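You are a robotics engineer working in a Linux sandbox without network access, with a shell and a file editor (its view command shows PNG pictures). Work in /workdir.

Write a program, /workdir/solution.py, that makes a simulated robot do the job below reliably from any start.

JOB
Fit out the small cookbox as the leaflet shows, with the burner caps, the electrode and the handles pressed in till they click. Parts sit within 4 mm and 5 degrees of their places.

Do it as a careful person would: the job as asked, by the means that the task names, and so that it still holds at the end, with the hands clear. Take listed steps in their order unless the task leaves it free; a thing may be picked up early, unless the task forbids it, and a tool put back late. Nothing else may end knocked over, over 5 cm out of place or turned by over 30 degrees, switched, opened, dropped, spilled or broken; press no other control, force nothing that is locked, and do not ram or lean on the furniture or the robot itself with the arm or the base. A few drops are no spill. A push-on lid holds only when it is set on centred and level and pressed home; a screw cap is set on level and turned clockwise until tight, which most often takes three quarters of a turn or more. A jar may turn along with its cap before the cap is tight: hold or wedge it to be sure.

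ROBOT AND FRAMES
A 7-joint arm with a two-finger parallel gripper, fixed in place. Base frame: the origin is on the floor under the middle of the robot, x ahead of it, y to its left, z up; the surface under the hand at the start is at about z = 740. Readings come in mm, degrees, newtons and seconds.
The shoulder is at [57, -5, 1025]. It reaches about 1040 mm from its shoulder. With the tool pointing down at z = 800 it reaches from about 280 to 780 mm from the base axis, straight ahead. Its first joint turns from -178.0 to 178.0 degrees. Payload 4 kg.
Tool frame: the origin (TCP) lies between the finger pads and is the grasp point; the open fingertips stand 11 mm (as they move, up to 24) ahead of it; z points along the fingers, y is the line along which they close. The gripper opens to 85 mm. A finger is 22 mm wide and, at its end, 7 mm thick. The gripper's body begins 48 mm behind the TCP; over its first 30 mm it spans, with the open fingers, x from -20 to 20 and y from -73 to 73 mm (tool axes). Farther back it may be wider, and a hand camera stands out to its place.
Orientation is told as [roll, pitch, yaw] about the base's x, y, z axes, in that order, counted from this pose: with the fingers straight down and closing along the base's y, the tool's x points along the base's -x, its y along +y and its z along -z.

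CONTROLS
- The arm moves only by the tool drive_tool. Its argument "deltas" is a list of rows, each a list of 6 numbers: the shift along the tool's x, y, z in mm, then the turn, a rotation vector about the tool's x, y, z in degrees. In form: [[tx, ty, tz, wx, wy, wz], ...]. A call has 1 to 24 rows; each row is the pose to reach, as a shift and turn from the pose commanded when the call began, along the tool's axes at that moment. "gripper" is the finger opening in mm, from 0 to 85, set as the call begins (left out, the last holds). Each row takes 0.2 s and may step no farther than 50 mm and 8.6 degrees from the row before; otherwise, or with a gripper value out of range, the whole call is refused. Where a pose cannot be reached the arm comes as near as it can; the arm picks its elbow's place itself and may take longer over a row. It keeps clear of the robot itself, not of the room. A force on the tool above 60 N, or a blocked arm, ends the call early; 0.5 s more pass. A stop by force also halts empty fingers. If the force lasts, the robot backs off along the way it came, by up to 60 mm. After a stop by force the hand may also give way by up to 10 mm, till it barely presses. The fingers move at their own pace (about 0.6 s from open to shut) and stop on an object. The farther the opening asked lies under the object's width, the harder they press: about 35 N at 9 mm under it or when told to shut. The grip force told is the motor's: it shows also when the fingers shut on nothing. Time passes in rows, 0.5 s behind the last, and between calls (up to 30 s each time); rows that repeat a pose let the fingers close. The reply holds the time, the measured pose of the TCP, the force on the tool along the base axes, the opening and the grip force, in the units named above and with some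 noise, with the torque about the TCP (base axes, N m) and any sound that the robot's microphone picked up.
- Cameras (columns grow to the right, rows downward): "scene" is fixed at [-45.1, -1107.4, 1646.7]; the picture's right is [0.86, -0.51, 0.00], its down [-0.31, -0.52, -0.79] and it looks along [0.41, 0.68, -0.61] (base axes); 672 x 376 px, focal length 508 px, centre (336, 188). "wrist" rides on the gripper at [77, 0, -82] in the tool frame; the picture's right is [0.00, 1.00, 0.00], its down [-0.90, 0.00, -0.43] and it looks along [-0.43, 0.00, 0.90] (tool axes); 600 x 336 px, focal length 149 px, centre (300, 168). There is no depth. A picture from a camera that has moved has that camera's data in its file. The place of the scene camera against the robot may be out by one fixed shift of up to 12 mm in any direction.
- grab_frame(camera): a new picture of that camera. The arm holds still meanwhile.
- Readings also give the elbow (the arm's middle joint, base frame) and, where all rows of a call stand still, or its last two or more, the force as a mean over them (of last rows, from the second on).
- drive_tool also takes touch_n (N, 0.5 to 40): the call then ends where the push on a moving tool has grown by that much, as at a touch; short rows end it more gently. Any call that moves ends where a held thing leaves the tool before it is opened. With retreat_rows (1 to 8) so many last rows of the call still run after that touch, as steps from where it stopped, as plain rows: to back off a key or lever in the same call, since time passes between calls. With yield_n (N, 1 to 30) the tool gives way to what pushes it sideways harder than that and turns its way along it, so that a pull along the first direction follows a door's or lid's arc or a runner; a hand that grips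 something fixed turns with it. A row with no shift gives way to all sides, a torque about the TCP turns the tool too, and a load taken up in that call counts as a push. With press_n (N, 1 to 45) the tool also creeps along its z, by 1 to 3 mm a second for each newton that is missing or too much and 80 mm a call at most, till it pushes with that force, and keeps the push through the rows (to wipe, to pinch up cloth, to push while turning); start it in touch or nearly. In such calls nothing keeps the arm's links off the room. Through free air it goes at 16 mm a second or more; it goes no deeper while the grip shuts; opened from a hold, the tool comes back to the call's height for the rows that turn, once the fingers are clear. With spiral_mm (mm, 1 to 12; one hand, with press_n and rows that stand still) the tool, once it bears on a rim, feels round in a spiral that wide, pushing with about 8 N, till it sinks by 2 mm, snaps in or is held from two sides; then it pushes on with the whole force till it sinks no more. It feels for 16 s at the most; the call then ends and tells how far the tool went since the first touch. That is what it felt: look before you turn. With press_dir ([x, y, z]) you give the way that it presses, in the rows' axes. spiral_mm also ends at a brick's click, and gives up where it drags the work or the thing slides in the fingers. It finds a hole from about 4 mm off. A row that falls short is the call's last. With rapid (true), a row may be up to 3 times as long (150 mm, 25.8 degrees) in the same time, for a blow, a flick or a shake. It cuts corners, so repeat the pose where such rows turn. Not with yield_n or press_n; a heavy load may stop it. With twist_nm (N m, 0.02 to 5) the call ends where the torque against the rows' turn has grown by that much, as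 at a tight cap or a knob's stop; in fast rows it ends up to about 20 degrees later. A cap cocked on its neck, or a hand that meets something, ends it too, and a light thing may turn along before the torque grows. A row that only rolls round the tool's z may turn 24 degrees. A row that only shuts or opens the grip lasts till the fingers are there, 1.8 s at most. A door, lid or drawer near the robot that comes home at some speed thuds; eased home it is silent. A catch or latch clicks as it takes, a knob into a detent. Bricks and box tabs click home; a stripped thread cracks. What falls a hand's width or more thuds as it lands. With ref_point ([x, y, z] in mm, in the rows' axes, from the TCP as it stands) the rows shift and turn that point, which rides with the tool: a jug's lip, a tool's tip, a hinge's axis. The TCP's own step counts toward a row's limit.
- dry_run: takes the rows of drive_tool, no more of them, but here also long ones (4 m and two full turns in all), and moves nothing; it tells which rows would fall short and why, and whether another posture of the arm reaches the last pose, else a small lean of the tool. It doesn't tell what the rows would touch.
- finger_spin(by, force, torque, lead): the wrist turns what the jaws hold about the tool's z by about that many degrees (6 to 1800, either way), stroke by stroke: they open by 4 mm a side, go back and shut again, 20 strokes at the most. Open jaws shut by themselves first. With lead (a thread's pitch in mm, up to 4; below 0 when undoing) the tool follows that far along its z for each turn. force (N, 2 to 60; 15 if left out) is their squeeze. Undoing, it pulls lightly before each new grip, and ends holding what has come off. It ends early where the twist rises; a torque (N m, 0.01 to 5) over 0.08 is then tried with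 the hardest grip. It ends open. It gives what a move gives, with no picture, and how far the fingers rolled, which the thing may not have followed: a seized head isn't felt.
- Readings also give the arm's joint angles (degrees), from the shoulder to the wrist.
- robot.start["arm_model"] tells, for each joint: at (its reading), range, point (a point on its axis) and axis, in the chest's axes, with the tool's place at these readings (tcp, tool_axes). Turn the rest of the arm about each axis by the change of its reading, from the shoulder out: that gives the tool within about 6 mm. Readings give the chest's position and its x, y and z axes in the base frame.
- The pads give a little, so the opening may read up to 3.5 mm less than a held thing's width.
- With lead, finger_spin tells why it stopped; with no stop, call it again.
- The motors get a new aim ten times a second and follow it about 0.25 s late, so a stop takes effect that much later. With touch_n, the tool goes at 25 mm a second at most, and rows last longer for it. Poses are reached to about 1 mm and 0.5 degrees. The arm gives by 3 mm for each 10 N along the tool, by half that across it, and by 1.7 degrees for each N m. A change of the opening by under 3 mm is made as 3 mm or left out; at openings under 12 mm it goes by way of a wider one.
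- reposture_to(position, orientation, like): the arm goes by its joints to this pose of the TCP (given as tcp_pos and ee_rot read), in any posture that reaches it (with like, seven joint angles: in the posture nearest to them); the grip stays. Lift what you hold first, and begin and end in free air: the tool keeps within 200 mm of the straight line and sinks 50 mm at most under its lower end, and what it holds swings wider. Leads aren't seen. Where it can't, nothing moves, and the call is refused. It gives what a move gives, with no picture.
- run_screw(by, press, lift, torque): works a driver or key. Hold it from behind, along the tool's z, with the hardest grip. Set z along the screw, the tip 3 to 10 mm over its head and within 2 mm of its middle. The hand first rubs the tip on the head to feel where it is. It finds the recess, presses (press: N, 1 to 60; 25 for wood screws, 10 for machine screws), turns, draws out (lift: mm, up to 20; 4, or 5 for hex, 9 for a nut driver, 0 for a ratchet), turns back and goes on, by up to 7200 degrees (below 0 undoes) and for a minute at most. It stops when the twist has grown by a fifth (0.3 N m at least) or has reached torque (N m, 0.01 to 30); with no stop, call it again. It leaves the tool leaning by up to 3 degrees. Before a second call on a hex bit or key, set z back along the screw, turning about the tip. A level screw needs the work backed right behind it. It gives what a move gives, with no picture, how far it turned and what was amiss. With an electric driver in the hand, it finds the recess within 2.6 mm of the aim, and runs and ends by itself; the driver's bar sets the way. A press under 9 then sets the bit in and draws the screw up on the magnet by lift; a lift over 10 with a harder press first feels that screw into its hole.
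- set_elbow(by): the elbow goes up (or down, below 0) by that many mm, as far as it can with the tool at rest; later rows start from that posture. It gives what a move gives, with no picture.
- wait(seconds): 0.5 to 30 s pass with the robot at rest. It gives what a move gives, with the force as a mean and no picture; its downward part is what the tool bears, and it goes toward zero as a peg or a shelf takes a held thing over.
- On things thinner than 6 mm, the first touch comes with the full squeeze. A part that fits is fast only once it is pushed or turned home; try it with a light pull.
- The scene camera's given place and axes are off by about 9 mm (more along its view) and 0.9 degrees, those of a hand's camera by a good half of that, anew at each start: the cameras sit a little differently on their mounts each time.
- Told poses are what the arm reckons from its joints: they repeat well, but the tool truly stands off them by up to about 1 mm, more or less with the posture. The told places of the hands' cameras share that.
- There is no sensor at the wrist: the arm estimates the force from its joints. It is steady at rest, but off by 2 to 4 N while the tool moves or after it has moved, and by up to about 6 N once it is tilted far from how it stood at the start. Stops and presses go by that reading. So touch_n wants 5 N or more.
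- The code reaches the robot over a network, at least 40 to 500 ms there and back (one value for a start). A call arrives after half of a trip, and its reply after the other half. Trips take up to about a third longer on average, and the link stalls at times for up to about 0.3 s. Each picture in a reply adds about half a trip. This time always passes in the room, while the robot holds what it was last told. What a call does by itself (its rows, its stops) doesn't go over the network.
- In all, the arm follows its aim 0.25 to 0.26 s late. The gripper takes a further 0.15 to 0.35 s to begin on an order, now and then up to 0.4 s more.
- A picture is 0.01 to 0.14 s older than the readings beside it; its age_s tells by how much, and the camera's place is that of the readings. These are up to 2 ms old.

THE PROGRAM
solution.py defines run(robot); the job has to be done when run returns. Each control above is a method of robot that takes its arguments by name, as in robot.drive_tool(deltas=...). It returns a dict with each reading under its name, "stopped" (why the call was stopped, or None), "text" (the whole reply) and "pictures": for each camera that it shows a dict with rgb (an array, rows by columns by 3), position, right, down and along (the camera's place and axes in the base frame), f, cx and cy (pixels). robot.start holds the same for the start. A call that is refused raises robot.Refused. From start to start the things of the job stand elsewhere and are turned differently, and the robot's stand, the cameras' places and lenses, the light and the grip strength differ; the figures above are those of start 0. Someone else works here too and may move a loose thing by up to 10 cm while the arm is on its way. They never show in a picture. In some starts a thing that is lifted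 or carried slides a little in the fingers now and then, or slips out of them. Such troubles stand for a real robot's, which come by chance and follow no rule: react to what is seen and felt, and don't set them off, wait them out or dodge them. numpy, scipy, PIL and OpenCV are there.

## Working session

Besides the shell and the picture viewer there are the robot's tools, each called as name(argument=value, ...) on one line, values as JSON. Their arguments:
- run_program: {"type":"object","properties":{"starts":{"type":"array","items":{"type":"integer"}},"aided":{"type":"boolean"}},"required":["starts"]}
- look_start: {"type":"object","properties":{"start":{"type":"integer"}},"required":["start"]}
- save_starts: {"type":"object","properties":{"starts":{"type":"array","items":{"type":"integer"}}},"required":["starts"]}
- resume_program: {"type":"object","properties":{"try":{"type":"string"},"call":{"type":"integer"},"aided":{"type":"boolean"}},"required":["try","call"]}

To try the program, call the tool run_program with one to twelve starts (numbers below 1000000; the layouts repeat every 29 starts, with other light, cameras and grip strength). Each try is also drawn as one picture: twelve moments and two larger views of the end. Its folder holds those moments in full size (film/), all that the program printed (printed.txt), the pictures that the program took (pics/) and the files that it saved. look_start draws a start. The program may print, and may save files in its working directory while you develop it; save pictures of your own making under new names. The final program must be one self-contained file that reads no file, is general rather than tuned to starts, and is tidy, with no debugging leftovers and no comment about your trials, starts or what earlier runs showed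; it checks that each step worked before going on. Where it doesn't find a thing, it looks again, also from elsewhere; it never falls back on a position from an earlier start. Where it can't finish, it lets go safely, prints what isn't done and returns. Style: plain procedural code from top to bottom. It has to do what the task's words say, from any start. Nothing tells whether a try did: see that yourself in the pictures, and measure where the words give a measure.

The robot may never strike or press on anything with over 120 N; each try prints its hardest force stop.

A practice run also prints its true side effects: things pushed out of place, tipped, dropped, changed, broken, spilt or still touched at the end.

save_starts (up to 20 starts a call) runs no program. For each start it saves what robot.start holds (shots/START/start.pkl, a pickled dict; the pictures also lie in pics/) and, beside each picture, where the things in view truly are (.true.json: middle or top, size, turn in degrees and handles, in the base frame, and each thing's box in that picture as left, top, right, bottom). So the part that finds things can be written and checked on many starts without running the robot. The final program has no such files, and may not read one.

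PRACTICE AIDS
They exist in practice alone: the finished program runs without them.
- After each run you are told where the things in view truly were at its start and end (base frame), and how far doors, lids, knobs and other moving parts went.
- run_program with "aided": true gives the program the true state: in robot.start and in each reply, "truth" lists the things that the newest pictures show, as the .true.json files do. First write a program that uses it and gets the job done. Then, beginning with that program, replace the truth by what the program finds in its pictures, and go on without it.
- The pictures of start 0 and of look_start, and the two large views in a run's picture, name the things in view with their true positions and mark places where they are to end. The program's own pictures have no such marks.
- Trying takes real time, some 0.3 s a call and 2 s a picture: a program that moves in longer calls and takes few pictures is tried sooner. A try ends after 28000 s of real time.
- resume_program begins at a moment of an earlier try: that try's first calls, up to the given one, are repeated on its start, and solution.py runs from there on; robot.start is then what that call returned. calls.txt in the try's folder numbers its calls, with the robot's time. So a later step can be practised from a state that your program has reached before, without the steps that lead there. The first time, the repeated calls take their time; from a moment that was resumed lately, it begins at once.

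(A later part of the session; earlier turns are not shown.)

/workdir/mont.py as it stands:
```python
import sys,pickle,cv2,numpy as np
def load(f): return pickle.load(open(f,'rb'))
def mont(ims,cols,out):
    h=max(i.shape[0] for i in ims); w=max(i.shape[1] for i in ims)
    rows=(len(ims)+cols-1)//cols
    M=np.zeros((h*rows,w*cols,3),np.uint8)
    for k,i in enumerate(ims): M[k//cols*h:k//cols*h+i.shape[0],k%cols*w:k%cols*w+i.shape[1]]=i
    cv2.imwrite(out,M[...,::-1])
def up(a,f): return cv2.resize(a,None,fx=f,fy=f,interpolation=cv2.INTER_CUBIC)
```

```bash
cd /workdir && cat lst.py && python lst.py | head -150; cat exp.py; head -c 5000 runs/009_start11/printed.txt
```

```text
import json,pickle
from collections import defaultdict
B=defaultdict(list)
for s in range(29):
    d=pickle.load(open(f'shots/{s}/start.pkl','rb'))
    T={}
    for c in ('scene','wrist'):
        for t in json.load(open(f'shots/{s}/pics/000_{c}.true.json'))['things']:
            T[(t['name'],tuple(t['centre']))]=t
    p=d['pictures']
    print('==',s,d['tcp_pos'],d['ee_rot'],d['chest position'][2],p['scene']['position'],p['scene']['f'],p['wrist']['f'],len(T))
    for k in sorted(T):
        t=T[k]; B[t['name']].append((s,t))
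for n in B:
    print('##',n,{tuple(t['size']) for s,t in B[n]})
    for s in range(29):
        print(s,' | '.join('%d,%d,%d y%d t%d %d-%d'%(*t['centre'],t['yaw'],t['tilt'],*t['foot_top_z']) for q,t in B[n] if q==s))
== 0 [450.3, 94.0, 1051.7] [-0.1, 0.0, 0.0] 1024.9 [  -45.1 -1107.4  1646.7] 508.5 148.6 14
== 1 [412.8, 202.3, 1097.7] [0.0, 0.0, 0.0] 1024.6 [-310.5  489.3 1454.9] 426.3 148.6 13
== 2 [277.4, 367.4, 1039.4] [0.1, -0.1, 0.1] 1024.7 [  95.2 -492.6 1692.2] 388.3 148.6 14
== 3 [356.4, 349.2, 1036.7] [0.0, 0.0, 0.0] 1024.7 [  81.9 -556.  1685. ] 373.1 148.6 13
== 4 [323.1, 327.3, 1055.8] [0.0, 0.0, 0.0] 1024.7 [ 159.2 -602.5 1474.1] 349.1 148.6 14
== 5 [441.1, 130.7, 1099.0] [0.0, 0.0, 0.0] 1024.8 [ -80.5 -681.7 1899.8] 516.5 148.6 13
== 6 [391.0, 242.7, 1103.2] [0.1, 0.0, -0.1] 1024.9 [ -47.  -645.4 1449. ] 410.1 148.6 13
== 7 [434.9, -148.2, 1057.2] [0.0, 0.0, -0.1] 1024.8 [ -64.9  631.1 1445.2] 436.5 148.6 14
== 8 [367.6, 266.4, 1039.4] [0.0, 0.0, 0.0] 1024.8 [ -46.6 -988.5 1750.1] 516.5 148.6 13
== 9 [462.4, 88.4, 1021.8] [0.1, -0.1, 0.0] 1024.8 [ 213.4  617.4 1633.3] 404.5 148.6 14
== 10 [446.6, -310.0, 1058.6] [0.0, 0.0, 0.0] 1024.8 [ 325.5  703.7 1568.7] 385.0 148.6 14
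== 11 [447.6, -104.9, 1102.3] [0.0, 0.0, 0.0] 1024.9 [ 390.7 -829.7 1592.7] 378.2 148.6 13
== 12 [457.4, 253.3, 1106.5] [0.0, 0.0, 0.0] 1024.9 [  -4.5 -666.6 1634.4] 394.3 148.6 13
== 13 [241.4, -391.5, 1017.1] [0.0, 0.0, 0.0] 1024.8 [ 636.7  389.4 2013.4] 516.5 148.6 14
== 14 [334.8, 315.3, 1024.9] [0.0, 0.0, 0.0] 1024.8 [ 128.2 -807.4 1949.7] 466.7 148.6 14
== 15 [503.9, 20.5, 1063.5] [-0.1, -0.1, 0.2] 1024.8 [  788.5 -1129.6  1994.2] 516.5 148.6 14
== 16 [444.1, -118.8, 1069.0] [0.0, 0.1, 0.0] 1024.8 [  31.7 -673.5 1423.9] 395.1 148.6 14
== 17 [495.7, 47.7, 1056.0] [0.0, 0.0, 0.0] 1024.9 [-373.3 -434.  1693.9] 391.7 148.6 13
== 18 [450.7, -302.7, 1061.4] [0.0, 0.2, 0.1] 1024.7 [-434.4 -612.6 1931.3] 493.8 148.6 15
== 19 [538.8, 73.4, 1013.7] [0.1, 0.0, 0.0] 1024.8 [-296.6  354.2 1675.2] 350.7 148.6 14
== 20 [516.3, -127.3, 1039.7] [0.0, -0.1, 0.0] 1024.8 [ 155.3  828.1 2008.8] 516.5 148.6 14
== 21 [446.7, 309.8, 1032.8] [0.0, 0.0, 0.0] 1024.8 [ 342.9 -604.7 1655.9] 342.9 148.6 13
== 22 [475.4, -263.5, 1051.5] [0.0, 0.0, 0.0] 1024.7 [  -5.6 -697.2 1502.3] 425.8 148.6 13
== 23 [392.0, 239.8, 1119.9] [0.0, 0.0, 0.0] 1024.8 [ -27.2 -550.4 1677.8] 360.3 148.6 13
== 24 [356.9, 331.6, 1033.8] [0.0, 0.0, 0.0] 1024.7 [ 388.2 -545.9 1588.9] 440.7 148.6 14
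== 25 [223.8, 358.7, 1019.2] [0.0, -0.1, -0.1] 1024.8 [ 200.2 -494.2 1571.5] 350.4 148.6 13
== 26 [349.6, -299.4, 1070.2] [0.0, 0.0, 0.1] 1024.7 [ 309.2 -881.8 1576.6] 370.3 148.6 13
== 27 [460.1, -2.7, 1071.2] [0.0, -0.1, 0.0] 1024.8 [  87.9  910.1 1523.3] 374.9 148.6 15
== 28 [470.3, -273.2, 1026.1] [-0.1, -0.1, 0.0] 1024.8 [-109.1  465.1 1506.2] 414.7 148.6 14
## burner cap {(16.0, 16.0, 18.0)}
0 410,169,749 y131 t0 740-757 | 437,119,749 y82 t0 740-757
1 340,481,749 y-159 t0 740-757
2 323,344,749 y-157 t0 740-757 | 356,158,749 y-123 t0 740-757
3 470,134,749 y132 t0 740-757 | 485,-194,749 y34 t0 740-757
4 346,57,749 y-180 t0 740-757 | 358,-37,749 y28 t0 740-757
5 634,135,749 y78 t0 740-757 | 700,-295,749 y-113 t0 740-757
6 437,27,749 y-20 t0 740-757 | 483,-79,749 y165 t0 740-757
7 472,-170,749 y-104 t0 740-757 | 646,257,749 y-28 t0 740-757
8 443,60,749 y-123 t0 740-757 | 467,-2,749 y75 t0 740-757
9 437,228,749 y121 t0 740-757 | 454,-109,749 y105 t0 740-757
10 431,34,749 y-2 t0 740-757 | 433,-232,749 y-131 t0 740-757
11 505,-249,749 y136 t0 740-757
12 475,-48,749 y-66 t0 740-757 | 476,27,749 y-7 t0 740-757
13 7,-493,749 y115 t0 740-757 | 294,-319,749 y-140 t0 740-757
14 364,-7,749 y130 t0 740-757 | 428,294,749 y-33 t0 740-757
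15 331,266,749 y-24 t0 740-757 | 599,67,749 y131 t0 740-757
16 509,-131,749 y-110 t0 740-757 | 515,-231,749 y-91 t0 740-757
17 214,-619,749 y-26 t0 740-757 | 384,-300,749 y149 t0 740-757
18 313,-335,749 y-41 t0 740-757 | 498,-81,749 y49 t0 740-757
19 197,395,749 y105 t0 740-757 | 370,224,749 y-43 t0 740-757
20 467,194,749 y55 t0 740-757 | 775,-189,749 y23 t0 740-757
21 418,-240,749 y9 t0 740-757 | 514,25,749 y10 t0 740-757
22 402,30,749 y-48 t0 740-757 | 433,-144,749 y-28 t0 740-757
23 452,-187,749 y-120 t0 740-757
24 235,321,749 y-122 t0 740-757 | 579,17,749 y-23 t0 740-757
25 406,280,749 y-6 t0 740-757 | 454,310,749 y-101 t0 740-757
26 498,-28,749 y16 t0 740-757 | 642,-272,749 y60 t0 740-757
27 341,103,749 y-137 t0 740-757 | 378,26,749 y123 t0 740-757
28 421,155,749 y54 t0 740-757 | 484,-218,749 y-41 t0 740-757
## carry handle {(20.0, 90.0, 34.0)}
0 396,19,763 y0 t0 746-780 | 457,-274,757 y-69 t0 740-774
1 70,347,750 y46 t90 740-760 | 379,110,763 y45 t0 746-780
2 254,0,757 y-171 t0 740-774 | 255,133,757 y177 t0 740-774
3 412,-160,757 y-2 t0 740-774 | 446,19,763 y0 t0 746-780
4 437,370,757 y74 t0 740-774 | 575,-104,757 y53 t0 740-774
5 476,131,750 y-79 t90 740-760 | 496,-140,763 y0 t0 746-780
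6 396,19,763 y0 t0 746-780 | 489,-271,757 y94 t0 740-774
7 446,-40,763 y0 t0 746-780 | 515,176,757 y-156 t0 740-774
8 396,-190,763 y0 t0 746-780 | 396,-31,763 y0 t0 746-780
9 396,-40,763 y0 t0 746-780 | 396,119,763 y0 t0 746-780
10 302,239,757 y-1 t0 740-774 | 392,-38,760 y132 t13 736-784
11 408,-184,757 y7 t0 740-774 | 518,-7,750 y7 t90 740-760
12 396,-31,763 y0 t0 746-780 | 419,-307,757 y-101 t0 740-774
13 216,-440,750 y83 t90 740-760 | 293,-267,763 y-45 t0 746-780
14 253,114,757 y175 t0 740-774 | 296,-40,763 y0 t0 746-780
15 258,179,757 y-139 t0 740-774 | 357,210,759 y112 t6 737-781
16 446,-140,763 y0 t0 746-780 | 673,241,757 y155 t0 740-774
17 293,-267,763 y-45 t0 746-780 | 448,-230,757 y-143 t0 740-774
18 287,-273,763 y-45 t0 746-780 | 399,-161,763 y-45 t0 746-780
19 196,293,763 y45 t0 746-780 | 245,172,750 y-132 t90 740-760
20 445,-153,760 y78 t7 737-782 | 473,-48,757 y167 t0 740-774
21 446,-90,763 y0 t0 746-780 | 446,69,763 y0 t0 746-780
22 346,-40,763 y0 t0 746-780 | 346,119,763 y0 t0 746-780
23 345,-163,750 y56 t90 740-760 | 416,-29,757 y163 t0 740-774
24 450,110,763 y45 t0 746-780 | 450,188,757 y20 t0 740-774
25 396,10,763 y0 t0 746-780 | 396,169,763 y0 t0 746-780
26 446,19,763 y0 t0 746-780 | 494,-233,759 y-134 t8 737-782
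27 296,219,763 y0 t0 746-780 | 312,-30,757 y97 t0 740-774
28 346,69,763 y0 t0 746-780 | 407,21,757 y11 t0 740-774
## crossover tube {(117.0, 12.0, 14.0)}
0 453,-10,747 y-69 t0 740-754
1 311,295,747 y143 t0 740-754
2 368,260,747 y-69 t0 740-754
3 533,18,747 y-84 t0 740-754
4 253,145,747 y-98 t0 740-754
5 571,-122,747 y96 t0 740-754
6 482,55,747 y-84 t0 740-754
7 413,-58,747 y92 t0 740-754
8 479,-97,747 y80 t0 740-754
9 582,233,747 y3 t0 740-754
10 308,-62,747 y-83 t0 740-754
11 511,91,747 y-76 t0 740-754
12 460,-197,747 y-94 t0 740-754
13 367,-305,747 y-127 t0 740-754
14 368,127,747 y-109 t0 740-754
15 213,338,747 y-162 t0 740-754
16 494,77,747 y-110 t0 740-754
17 308,-327,747 y-135 t0 740-754
18 753,-325,747 y36 t0 740-754
19 109,400,747 y-126 t0 740-754
20 486,71,747 y-89 t0 740-754
21 516,-114,747 y-89 t0 740-754
22 
23 418,95,747 y-92 t0 740-754
24 358,299,747 y-43 t0 740-754
25 468,161,747 y73 t0 740-754
26 506,69,747 y-60 t0 740-754
27 372,203,747 y78 t0 740-754
28 297,29,747 y93 t0 740-754
## short burner {(24.0, 165.0, 24.0)}
0 389,365,754 y-166 t33 735-774 | 453,269,759 y180 t1 745-772
1 226,376,750 y123 t2 736-765 | 235,596,750 y-136 t2 736-765
2 299,469,759 y180 t1 745-772 | 353,469,759 y180 t1 745-772
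3 414,245,751 y-6 t49 732-769 | 503,269,759 y180 t1 745-772
4 299,469,759 y180 t1 745-772 | 353,469,759 y180 t1 745-772
5 499,269,759 y180 t1 745-772 | 553,269,759 y180 t1 745-772
6 399,269,759 y180 t1 745-772 | 453,269,759 y180 t1 745-772
7 426,271,756 y-169 t3 740-772 | 471,490,752 y31 t31 730-773
8 363,270,750 y0 t2 736-765 | 453,219,759 y180 t1 745-772
9 399,369,759 y180 t1 745-772 | 453,369,759 y180 t1 745-772
10 349,319,759 y180 t1 745-772 | 403,319,759 y180 t1 745-772
11 449,269,759 y180 t1 745-772 | 503,269,759 y180 t1 745-772
12 399,219,759 y180 t1 745-772 | 453,219,759 y180 t1 745-772
13 472,-92,759 y135 t1 745-772 | 510,-130,759 y135 t1 745-772
14 298,323,759 y1 t9 738-779 | 353,369,759 y180 t1 745-772
15 49,535,752 y49 t12 732-771 | 92,401,759 y-135 t1 745-772
16 449,269,759 y180 t1 745-772 | 503,269,759 y180 t1 745-772
17 472,-92,759 y135 t1 745-772 | 510,-130,759 y135 t1 745-772
18 578,14,759 y135 t1 745-772 | 616,-24,759 y135 t1 745-772
19 22,472,759 y-135 t1 745-772 | 60,510,759 y-135 t1 745-772
20 399,319,759 y180 t1 745-772 | 453,319,759 y180 t1 745-772
21 449,319,759 y180 t1 745-772 | 503,319,759 y180 t1 745-772
22 349,369,759 y180 t1 745-772 | 403,369,759 y180 t1 745-772
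23 349,369,759 y180 t1 745-772 | 403,369,759 y180 t1 745-772
24 163,401,759 y-135 t1 745-772 | 201,440,759 y-135 t1 745-772
25 353,332,750 y176 t2 736-765 | 385,549,751 y25 t13 733-770
26 408,346,750 y-6 t2 736-765 | 503,269,759 y180 t1 745-772
27 267,542,750 y180 t11 734-767 | 353,469,759 y180 t1 745-772
28 349,319,759 y180 t1 745-772 | 403,319,759 y180 t1 745-772
## short heat tent {(44.0, 194.0, 25.0)}
def find(name,near):
    T=S['robot'].grab_frame(camera='wrist')['truth']+S['robot'].grab_frame(camera='scene')['truth']
    T=[t for t in T if name in t['name']]
    t=min(T,key=lambda t:np.linalg.norm(np.array(t['centre'][:2])-near[:2])); print('  truth',name,t['centre'],t['yaw'],t['tilt'],t['foot_top_z']); return np.array(t['centre']),t['yaw']
def tip(g): return np.sqrt(57.5**2-(g/2-5.7)**2)-33
def drag(at,R,gap,d,extra):
    p=np.array(at)-R[:,2]*tip(gap)
    move([*p[:2],880],R,gripper=gap); move(p+[0,0,15],R); move(p-[0,0,10],R,touch_n=5,step=2); say('touch %s'%p)
    p=S['p']-[0,0,extra]; move(p,R,hold=2); say('loaded'); move(S['p']+[*d,0],R,step=8); say('dragged'); move([*S['p'][:2],880],R)
def run(robot):
    init(robot)
    travel([500,0,950],-180)
    c,y=find('tube',[511,91]); R=travel([*c[:2],900],y+90)
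    drag(c+[0,0,7],R,50,[-18,-4],1)
    c,y=find('tube',c)
    travel([600,200,900],-160)
    c,y=find('tent',[799,359]); R=rz(y+90)@ry(25)@R0
    u=rz(y+90)[:,0]
    drag(c+u*40+[0,0,5],R,24,[-50,30],1)
    c,y=find('tent',c)
    R=rz(y+90)@ry(15)@rx(15)@R0
    drag(c+[0,0,5],R,24,[-30,40],1)
    c,y=find('tent',c)
    move([600,200,900],rz(-160)@R0)
    # standing handle into the bracket
    c,y=find('handle',[408,-184]); R=travel([*c[:2],900],y+90,gripper=36)
    move(c+[0,0,50],R); move(c+[0,0,31],R,touch_n=8); move(gripper=0,hold=2); say('shut'); move([*c[:2],900],R)
    d=np.array([669.4,-58.6-155.2,823+31]); R=travel([*d[:2],900],180); move(d+[0,0,20],R); move(d-[0,0,4],R,touch_n=6,step=2); say('touch %s'%d)
    move(gripper=30,hold=2); move(d+[0,0,25],R); find('handle',d); move(gripper=0,hold=3); move(d,R,touch_n=6,step=2); say('top')
    note(robot.drive_tool(deltas=[[0]*6]*10,press_n=30)); say('press'); move(d+[0,0,50],R); find('handle',d); find('box',d)
    # lying handle
    c,y=find('handle',[518,-7]); R=travel([*c[:2],900],y)
    drag(c+[0,0,10],R,50,[-18,-3],1)
    c,y=find('handle',c); snap('lying')
    travel([*c[:2],900],y-90,gripper=46); R=rz(y-90)@ry(50)@R0
    p=c+[0,0,3]-R[:,2]*20; move([*p[:2],900],R); say('tilt'); move(p+[0,0,90],R); move(p,R,touch_n=8); say('down %s'%p); move(gripper=0,hold=2); say('shut')
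    move([*p[:2],900],R); snap('held'); find('handle',c)
  truth tube [511.0, 91.0, 747.0] -76.0 0 [740.0, 754.0]
touch [511.          91.         775.16419482] 14.7 [511.3, 90.8, 774.7] [0.1, 0.0, 14.3] F [0.8, 1.4, 1.2] gap 50.4 0.2 ["stopped in row 11: the force on the tool changed by as much as was asked; the commanded pose now lies on the row's line, as far along as the tool got"]
loaded 16.1 [511.3, 90.7, 774.6] [0.0, -0.4, 13.8] F [-0.1, 0.2, 2.7] gap 50.4 0.3 ['mean force: [-0.2, 0.32, 2.68]']
dragged 17.5 [493.9, 87.4, 774.8] [0.0, 0.0, 14.3] F [2.8, -0.1, 2.6] gap 50.4 0.5 []
  truth tube [495.0, 88.0, 747.0] -74.0 0 [740.0, 754.0]
  truth tent [799.0, 359.0, 752.0] 135.0 0 [740.0, 765.0]
touch [763.49768979 323.49768979 778.89080197] 32.4 [763.5, 324.0, 782.0] [0.0, 25.1, -135.0] F [-0.4, 1.4, 3.1] gap 24.4 0.1 ["stopped in row 9: the force on the tool changed by as much as was asked; the commanded pose now lies on the row's line, as far along as the tool got"]
loaded 33.7 [763.6, 324.1, 782.0] [0.0, 25.1, -135.0] F [0.1, 1.5, 4.2] gap 24.4 0.3 ['mean force: [-0.02, 1.43, 4.02]']
dragged 36.1 [714.4, 352.9, 782.8] [0.3, 25.2, -135.0] F [2.7, -2.2, 5.8] gap 24.4 0.8 []
  truth tent [759.0, 383.0, 752.0] 125.0 0 [740.0, 765.0]
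touch [750.46788949 384.65738832 779.53582787] 43.8 [749.9, 386.0, 783.5] [15.0, 15.0, -145.2] F [0.1, 0.5, 1.9] gap 24.4 0.0 ["stopped in row 9: the force on the tool changed by as much as was asked; the commanded pose now lies on the row's line, as far along as the tool got"]
loaded 45.2 [750.2, 384.8, 783.9] [15.0, 15.1, -144.7] F [0.1, 1.4, 2.5] gap 24.0 0.0 ['mean force: [0.12, 1.35, 2.19]']
dragged 47.4 [720.2, 424.8, 784.5] [15.0, 14.8, -145.2] F [2.0, -3.1, 2.4] gap 24.4 0.5 []
  truth tent [733.0, 419.0, 752.0] 143.0 0 [740.0, 765.0]
  truth handle [408.0, -184.0, 757.0] 7.0 0 [740.0, 774.0]
shut 60.6 [408.0, -184.1, 788.1] [-0.2, 0.4, 97.1] F [0.0, 0.4, 1.3] gap 20.0 42.2 ['mean force: [-0.12, 0.43, 1.21]']
touch [ 669.4 -213.8  854. ] 69.6 [669.8, -213.7, 855.6] [0.0, -0.1, 180.0] F [-0.7, -1.0, 1.2] gap 20.0 42.8 ["stopped in row 13: the force on the tool changed by as much as was asked; the commanded pose now lies on the row's line, as far along as the tool got"]
  truth handle [669.0, -214.0, 824.0] 90.0 0 [807.0, 841.0]
top 77.9 [669.7, -213.2, 865.0] [0.0, -0.1, 180.0] F [0.4, 1.2, 1.2] gap 0.0 32.7 ["stopped in row 10: the force on the tool changed by as much as was asked; the commanded pose now lies on the row's line, as far along as the tool got"]
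press 80.6 [669.7, -213.2, 863.8] [0.0, 0.2, -180.0] F [-8.3, 5.6, 29.6] gap 0.0 32.2 ['mean force: [-6.61, 4.71, 24.37]', 'heard: snap']
  truth handle [669.0, -214.0, 823.0] 90.0 0 [806.0, 840.0]
  truth box [669.0, -59.0, 786.0] -90.0 0 [740.0, 832.0]
  truth handle [517.0, -8.0, 750.0] 49.0 90 [740.0, 760.0]
touch [517.          -8.         781.16419482] 92.2 [516.6, -8.4, 808.1] [-0.1, 0.3, 48.9] F [-0.5, -0.1, 1.4] gap 50.4 0.1 ['stops so far: 1, the hardest at 60 N', "stopped in row 3: the force on the tool changed by as much as was asked; the commanded pose now lies on the row's line, as far along as the tool got"]
loaded 93.6 [516.6, -8.3, 808.0] [-0.1, -0.2, 48.9] F [-0.8, 1.1, 2.7] gap 50.4 0.1 ['mean force: [-1.06, 0.94, 2.71]', 'stops so far: 1, the hardest at 60 N']
dragged 95.0 [498.4, -11.0, 807.0] [0.3, 0.0, 49.0] F [2.6, -0.5, -0.3] gap 50.4 0.1 ['stops so far: 1, the hardest at 60 N']
  truth handle [517.0, -8.0, 750.0] 49.0 90 [740.0, 760.0]
tilt 107.9 [529.0, -17.9, 900.1] [-0.4, 49.8, -41.2] F [0.1, 0.8, -0.6] gap 46.4 0.0 ['stops so far: 1, the hardest at 60 N']
down [528.5628216  -18.05140747 765.85575219] 111.2 [527.6, -18.0, 831.9] [0.9, 50.1, -40.3] F [-0.7, 0.3, 0.8] gap 46.4 0.0 ['stops so far: 1, the hardest at 60 N', "stopped in row 1: the force on the tool changed by as much as was asked; the commanded pose now lies on the row's line, as far along as the tool got"]
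shut 113.2 [528.1, -18.0, 832.1] [0.1, 50.4, -40.9] F [0.3, 0.6, -0.2] gap 0.0 34.3 ['mean force: [-0.43, 0.38, 0.12]', 'stops so far: 1, the hardest at 60 N']
  truth handle [517.0, -8.0, 750.0] 49.0 90 [740.0, 760.0]
```

```bash
cd /workdir && python lst.py | tail -n +151; ls v; python -c "
import pickle
print(pickle.load(open('box2.pkl','rb')))
d=pickle.load(open('shots/0/start.pkl','rb')); print(d['arm_model']); print(d.keys())"; cat shots/0/pics/000_scene.true.json | head -c 1500
```

```text
0 528,258,752 y-166 t0 740-765 | 649,278,752 y12 t0 740-765 | 797,265,752 y23 t0 740-765
1 159,510,752 y42 t0 740-765 | 303,601,752 y46 t0 740-765 | 475,550,752 y49 t0 740-765
2 420,448,752 y-2 t0 740-765 | 491,432,752 y2 t0 740-765 | 648,433,752 y-166 t0 740-765
3 599,278,752 y0 t0 740-765 | 665,273,752 y3 t0 740-765 | 754,358,752 y166 t0 740-765
4 417,508,752 y3 t0 740-765 | 498,575,752 y-178 t0 740-765 | 696,459,752 y22 t0 740-765
5 619,273,752 y6 t0 740-765 | 715,275,752 y-14 t0 740-765 | 848,261,752 y-171 t0 740-765
6 540,278,752 y-5 t0 740-765 | 658,249,752 y-160 t0 740-765 | 774,194,752 y-179 t0 740-765
7 592,370,752 y1 t0 740-765 | 690,411,752 y-6 t0 740-765 | 787,372,752 y15 t0 740-765
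8 517,198,752 y4 t0 740-765 | 605,206,752 y1 t0 740-765 | 742,174,752 y8 t0 740-765
9 532,394,752 y0 t0 740-765 | 611,366,752 y0 t0 740-765 | 754,338,752 y-75 t0 740-765
10 490,338,752 y-1 t0 740-765 | 588,305,752 y3 t0 740-765 | 690,298,752 y-18 t0 740-765
11 587,314,752 y0 t0 740-765 | 671,298,752 y4 t0 740-765 | 799,359,752 y135 t0 740-765
12 519,264,752 y5 t0 740-765 | 617,217,752 y17 t0 740-765 | 739,304,752 y-7 t0 740-765
13 560,-183,752 y-55 t0 740-765 | 661,-252,752 y-45 t0 740-765 | 737,-320,752 y-28 t0 740-765
14 441,465,752 y6 t0 740-765 | 526,383,752 y1 t0 740-765 | 653,456,752 y-166 t0 740-765
15 205,499,752 y44 t0 740-765 | 277,540,752 y48 t0 740-765 | 375,647,752 y135 t0 740-765
16 585,238,752 y170 t0 740-765 | 750,222,752 y5 t0 740-765 | 825,205,752 y3 t0 740-765
17 579,-345,752 y51 t0 740-765 | 653,-197,752 y-46 t0 740-765 | 770,-290,752 y163 t0 740-765
18 662,-110,752 y132 t0 740-765 | 751,-124,752 y-47 t0 740-765 | 874,-224,752 y4 t0 740-765
19 132,555,752 y36 t0 740-765 | 166,640,752 y41 t0 740-765 | 296,725,752 y-96 t0 740-765
20 521,329,752 y2 t0 740-765 | 631,331,752 y-20 t0 740-765 | 822,389,752 y-164 t0 740-765
21 586,338,752 y1 t0 740-765 | 667,334,752 y1 t0 740-765 | 806,242,752 y-96 t0 740-765
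22 403,171,752 y180 t0 740-765 | 577,375,752 y-28 t0 740-765 | 771,405,752 y-7 t0 740-765
23 462,364,752 y2 t0 740-765 | 559,372,752 y7 t0 740-765 | 707,392,752 y38 t0 740-765
24 278,472,752 y-148 t0 740-765 | 335,536,752 y43 t0 740-765 | 394,672,752 y-140 t0 740-765
25 542,441,752 y2 t0 740-765 | 622,441,752 y0 t0 740-765 | 764,383,752 y-86 t0 740-765
26 570,272,752 y-3 t0 740-765 | 733,256,752 y-1 t0 740-765 | 867,339,752 y-9 t0 740-765
27 419,474,752 y-9 t0 740-765 | 520,515,752 y-10 t0 740-765 | 637,505,752 y7 t0 740-765
28 474,299,752 y-2 t0 740-765 | 548,291,752 y0 t0 740-765 | 777,245,752 y-75 t0 740-765
## small cookbox {(332.0, 218.0, 92.0)}
0 619,-59,786 y-90 t0 740-832
1 479,325,786 y-45 t0 740-832
2 519,141,786 y-90 t0 740-832
3 
4 519,141,786 y-90 t0 740-832
5 
6 
7 669,41,786 y-90 t0 740-832
8 
9 619,41,786 y-90 t0 740-832
10 569,-9,786 y-90 t0 740-832
11 669,-59,786 y-90 t0 740-832
12 
13 396,-479,786 y-135 t0 740-832
14 519,41,786 y-90 t0 740-832
15 479,325,786 y-45 t0 740-832
16 669,-59,786 y-90 t0 740-832
17 
18 502,-373,786 y-135 t0 740-832
19 409,396,786 y-45 t0 740-832
20 619,-9,786 y-90 t0 740-832
21 
22 569,41,786 y-90 t0 740-832
23 569,41,786 y-90 t0 740-832
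24 550,325,786 y-45 t0 740-832
25 
26 
27 519,141,786 y-90 t0 740-832
28 569,-9,786 y-90 t0 740-832
## small grate {(133.0, 205.0, 10.0)}
0 436,-461,745 y-22 t0 740-750 | 678,-434,745 y-8 t0 740-750
1 562,-24,745 y45 t0 740-750 | 807,106,745 y93 t0 740-750
2 325,-176,745 y2 t0 740-750 | 643,-278,745 y-147 t0 740-750
3 521,-434,745 y-10 t0 740-750 | 812,-382,745 y-90 t0 740-750
4 325,-205,745 y171 t0 740-750 | 587,-230,745 y95 t0 740-750
5 535,-386,745 y4 t0 740-750 | 786,-441,745 y93 t0 740-750
6 456,-415,745 y4 t0 740-750 | 682,-328,745 y-94 t0 740-750
7 511,-299,745 y0 t0 740-750 | 729,-274,745 y-32 t0 740-750
8 485,-465,745 y38 t0 740-750 | 719,-449,745 y-175 t0 740-750
9 464,-263,745 y175 t0 740-750 | 687,-315,745 y150 t0 740-750
10 407,-373,745 y170 t0 740-750 | 637,-327,745 y-3 t0 740-750
11 480,-384,745 y-3 t0 740-750 | 718,-396,745 y-25 t0 740-750
12 475,-484,745 y-6 t0 740-750 | 697,-451,745 y179 t0 740-750
13 55,-581,745 y-45 t0 740-750 | 222,-775,745 y111 t0 740-750
14 351,-285,745 y7 t0 740-750 | 521,-290,745 y2 t0 740-750
15 681,-113,745 y39 t0 740-750 | 816,156,745 y43 t0 740-750
16 479,-399,745 y-1 t0 740-750 | 692,-351,745 y64 t0 740-750
17 40,-594,745 y-41 t0 740-750 | 189,-795,745 y-140 t0 740-750
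18 170,-477,745 y130 t0 740-750 | 343,-647,745 y129 t0 740-750
19 560,16,745 y21 t0 740-750 | 773,264,745 y153 t0 740-750
20 457,-309,745 y172 t0 740-750 | 683,-338,745 y-83 t0 740-750
21 502,-387,745 y179 t0 740-750 | 716,-328,745 y17 t0 740-750
22 440,-285,745 y-178 t0 740-750 | 646,-305,745 y-28 t0 740-750
23 395,-360,745 y10 t0 740-750 | 582,-326,745 y-170 t0 740-750
24 689,-86,745 y42 t0 740-750 | 814,153,745 y32 t0 740-750
25 451,-225,745 y1 t0 740-750 | 668,-231,745 y180 t0 740-750
26 495,-439,745 y-173 t0 740-750 | 756,-421,745 y36 t0 740-750
27 348,-174,745 y-2 t0 740-750 | 604,-226,745 y94 t0 740-750
28 431,-427,745 y2 t0 740-750 | 680,-343,745 y92 t0 740-750
## spark electrode {(14.0, 14.0, 40.0)}
0 476,72,760 y-43 t0 740-780
1 422,189,760 y-163 t0 740-780
2 249,411,760 y-22 t0 740-780
3 549,165,760 y-61 t0 740-780
4 378,47,760 y-170 t0 740-780
5 462,197,760 y135 t0 740-780
6 444,120,760 y-36 t0 740-780
7 401,381,760 y-72 t0 740-780
8 352,70,760 y-95 t0 740-780
9 449,187,760 y130 t0 740-780
10 422,161,760 y-10 t0 740-780
11 415,-1,760 y73 t0 740-780
12 440,81,760 y179 t0 740-780
13 155,-479,760 y26 t0 740-780
14 553,248,760 y-10 t0 740-780
15 411,157,760 y-161 t0 740-780
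16 532,454,760 y102 t0 740-780
17 351,-150,760 y91 t0 740-780
18 536,38,760 y90 t0 740-780
19 317,277,760 y-140 t0 740-780
20 429,207,760 y-165 t0 740-780
21 475,176,760 y175 t0 740-780
22 403,-53,760 y76 t0 740-780
23 306,290,760 y-135 t0 740-780
24 277,342,760 y11 t0 740-780
25 433,432,764 y-49 t0 744-784
26 492,159,760 y-8 t0 740-780
27 366,327,760 y-112 t0 740-780
28 600,350,760 y4 t0 740-780
## cookbox leaflet {(420.0, 193.0, 265.0)}
0 
1 
2 
3 
4 
5 
6 
7 
8 
9 
10 
11 
12 
13 
14 
15 
16 
17 
18 689,-593,873 y-131 t0 740-1005
19 
20 
21 
22 
23 
24 
25 
26 
27 751,105,873 y-91 t0 740-1005
28 
a.png
b.png
m0.png
m1.png
m2.png
({'X': 108.5, 'Y': 139.5, 'Xi': np.float64(104.4221669876161), 'Yi': np.float64(135.77969470200733), 'H': np.float64(89.73699383062029), 'fl': np.float64(14.584338549014541), 'bx': np.float64(35.98516984243864), 'by': np.float64(166.20379794998541), 'bz': np.float64(77.59532750843695), 'bz0': np.float64(67.52706556254708), 'sx': np.float64(25.225521036144666), 'sy0': np.float64(151.98107156633537), 'sy1': np.float64(158.40888214770823), 'lx': np.float64(87.78849720205949), 'lz': np.float64(52.47501360155547), 'gy': np.float64(128.36954310448772), 'gx': np.float64(96.51728959853224), 'gz': np.float64(80.7301367411388), 'gz0': np.float64(75.60709448404816), 'p0': np.float64(57.28153012700216), 'p1': np.float64(80.17201488774982), 'py': np.float64(72.07470841348166), 'pw': np.float64(11.612284629648599), 'pz': np.float64(35.06890361254732), 'px': np.float64(68.28645004229485), 'ppy': np.float64(72.04290117643937), 'pr': np.float64(1.9122456379681774), 'ph': np.float64(47.339734728535205), 'cx': np.float64(-72.09944930772306), 'cw': np.float64(3.77514377387674), 'cy': np.float64(72.05195111020156), 'c0': np.float64(13.051141315236494), 'c1': np.float64(17.703668184456895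), 'cz': np.float64(41.628164213573086), 'fx': np.float64(19.878514090710567), 'f0': np.float64(7.448764140840057), 'f1': np.float64(11.690442306946194), 'fy': np.float64(36.03746981123815), 'fw': np.float64(2.7566036276293544), 'fz': np.float64(37.764804976103306), 'r1': np.float64(25.243146788253018), 'r2': np.float64(46.804138799415), 'r3': np.float64(97.30020432119706), 'rx': np.float64(89.38588327744442), 'rw': 1.5, 'rz': np.float64(60.67744184671569), 'cb': np.float64(25.164676562660055), 'fb': np.float64(29.712373331622167), 'ex': np.float64(-42.10192858232836), 'ey': np.float64(-0.0041116063795335125), 'er': np.float64(9.737811835680455), 'ez': np.float64(26.181284206989634), 'eh': np.float64(3.8064165103070504), 'Xr': np.float64(106.31332904510624), 'Yr': np.float64(137.48500405762655), 'rr': 2.5, 'b0': np.float64(10.714521376224537)}, array([5.19743252e+02, 1.41923911e+02, 7.40000000e+02, 0.00000000e+00,
       0.00000000e+00, 1.28183656e-01]), array([-0.91696714, -3.29996106, -6.78713527, -0.65390244,  0.2168236 ,
       -0.16163162,  0.        ,  0.        ]))
{'at': [-30.25, 24.75, -64.82, 88.88, 22.65, 80.82, 143.83], 'range': [[-175.0, 175.0], [-126.0, 126.0], [-175.0, 175.0], [2.0, 145.0], [-175.0, 175.0], [-117.0, 117.0], [-175.0, 175.0]], 'point': [[60.0, 0.0, -128.4], [57.3, -4.6, 0.0], [130.2, -54.5, 191.1], [203.1, -93.9, 384.5], [365.9, 32.6, 353.5], [450.2, 94.4, 336.5], [450.1, 94.3, 169.1]], 'axis': [[0.0, 0.0, 1.0], [0.5038, 0.8638, 0.0], [-0.3616, 0.2109, -0.9082], [-0.4956, 0.7816, 0.3789], [-0.7966, -0.5829, 0.1603], [-0.5907, 0.8069, -0.0013], [-0.0001, 0.0015, 1.0]], 'slides': [False, False, False, False, False, False, False], 'tcp': [450.2, 94.1, 27.0], 'tool_axes': [[-1.0, -0.0006, -0.0001], [-0.0006, 1.0, -0.0015], [0.0001, -0.0015, -1.0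]]}
dict_keys(['stopped', 'text', 't', 'tcp_pos', 'ee_rot', 'ft_force', 'ft_torque', 'finger_gap', 'finger_force', 'joint angles', 'elbow', 'chest position', 'chest axes', 'pictures', 'arm_model'])
{"time_s": 0.0, "things": [{"name": "short burner", "centre": [389.0, 365.0, 754.0], "size": [24.0, 165.0, 24.0], "yaw": -166.0, "tilt": 33, "foot_top_z": [735.0, 774.0], "box": [205, 126, 237, 149]}, {"name": "small grate", "centre": [436.0, -461.0, 745.0], "size": [133.0, 205.0, 10.0], "yaw": -22.0, "tilt": 0, "foot_top_z": [740.0, 750.0], "box": [334, 261, 408, 337]}, {"name": "short burner", "centre": [453.0, 269.0, 759.0], "size": [24.0, 165.0, 24.0], "yaw": 180.0, "tilt": 1, "foot_top_z": [745.0, 772.0], "box": [237, 131, 263, 157]}, {"name": "small grate", "centre": [678.0, -434.0, 745.0], "size": [133.0, 205.0, 10.0], "yaw": -8.0, "tilt": 0, "foot_top_z": [740.0, 750.0], "box": [400, 220, 488, 289]}, {"name": "short heat tent", "centre": [528.0, 258.0, 752.0], "size": [44.0, 194.0, 25.0], "yaw": -166.0, "tilt": 0, "foot_top_z": [740.0, 765.0], "box": [250, 128, 291, 158]}, {"name": "short heat tent", "centre": [649.0, 278.0, 752.0], "size": [44.0, 194.0, 25.0], "yaw": 12.0, "tilt": 0, "foot_top_z": [740.0, 765.0], "box": [279, 117, 321, 141]}, {"name": "short heat tent", "centre": [797.0, 265.0, 752.0], "size": [44.0, 194.0, 25.0], "yaw": 23.0, "tilt": 0, "foot_top_z": [740.0, 765.0], "box": [315, 110, 366, 134]}, {"name": "crossover tube", "centre": [453.0, -10.0, 747.0], "size": [117.0, 12.0, 14.0], "yaw": -69.0, "tilt": 0, "foot_top_z": [740.0, 754.0], "box": [273, 182, 304, 201]}, {"name": "burner cap", "centre": [437.0, 119.0, 749.0], "size": [16.0, 16.0, 18.0], 
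```

View /workdir/start0/pics/000_scene.png

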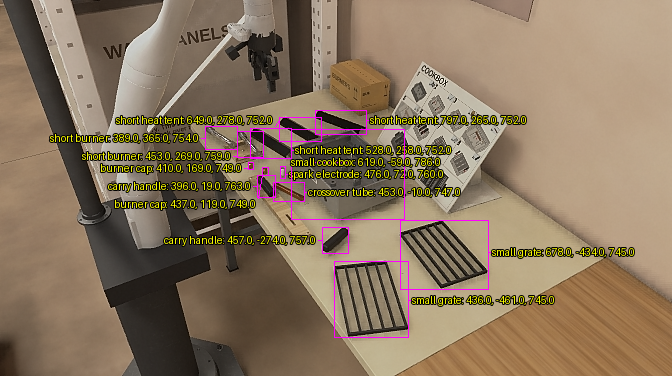

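View /workdir/shots/0/pics/000_wrist.png

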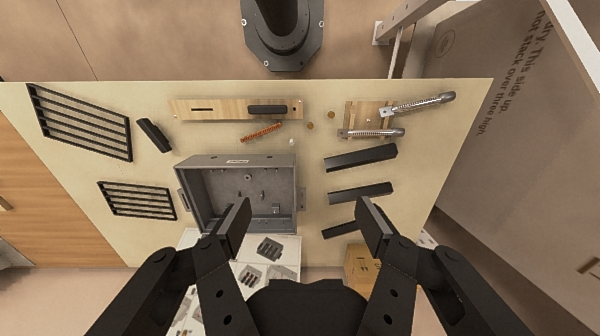

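```bash
cd /workdir && python -c "
from mont import *
mont([load(f'shots/{s}/start.pkl')['pictures']['wrist']['rgb'] for s in range(1,16)],3,'v/a.png')
mont([load(f'shots/{s}/start.pkl')['pictures']['wrist']['rgb'] for s in range(16,29)],3,'v/b.png')"
```

```text
(no output)
```

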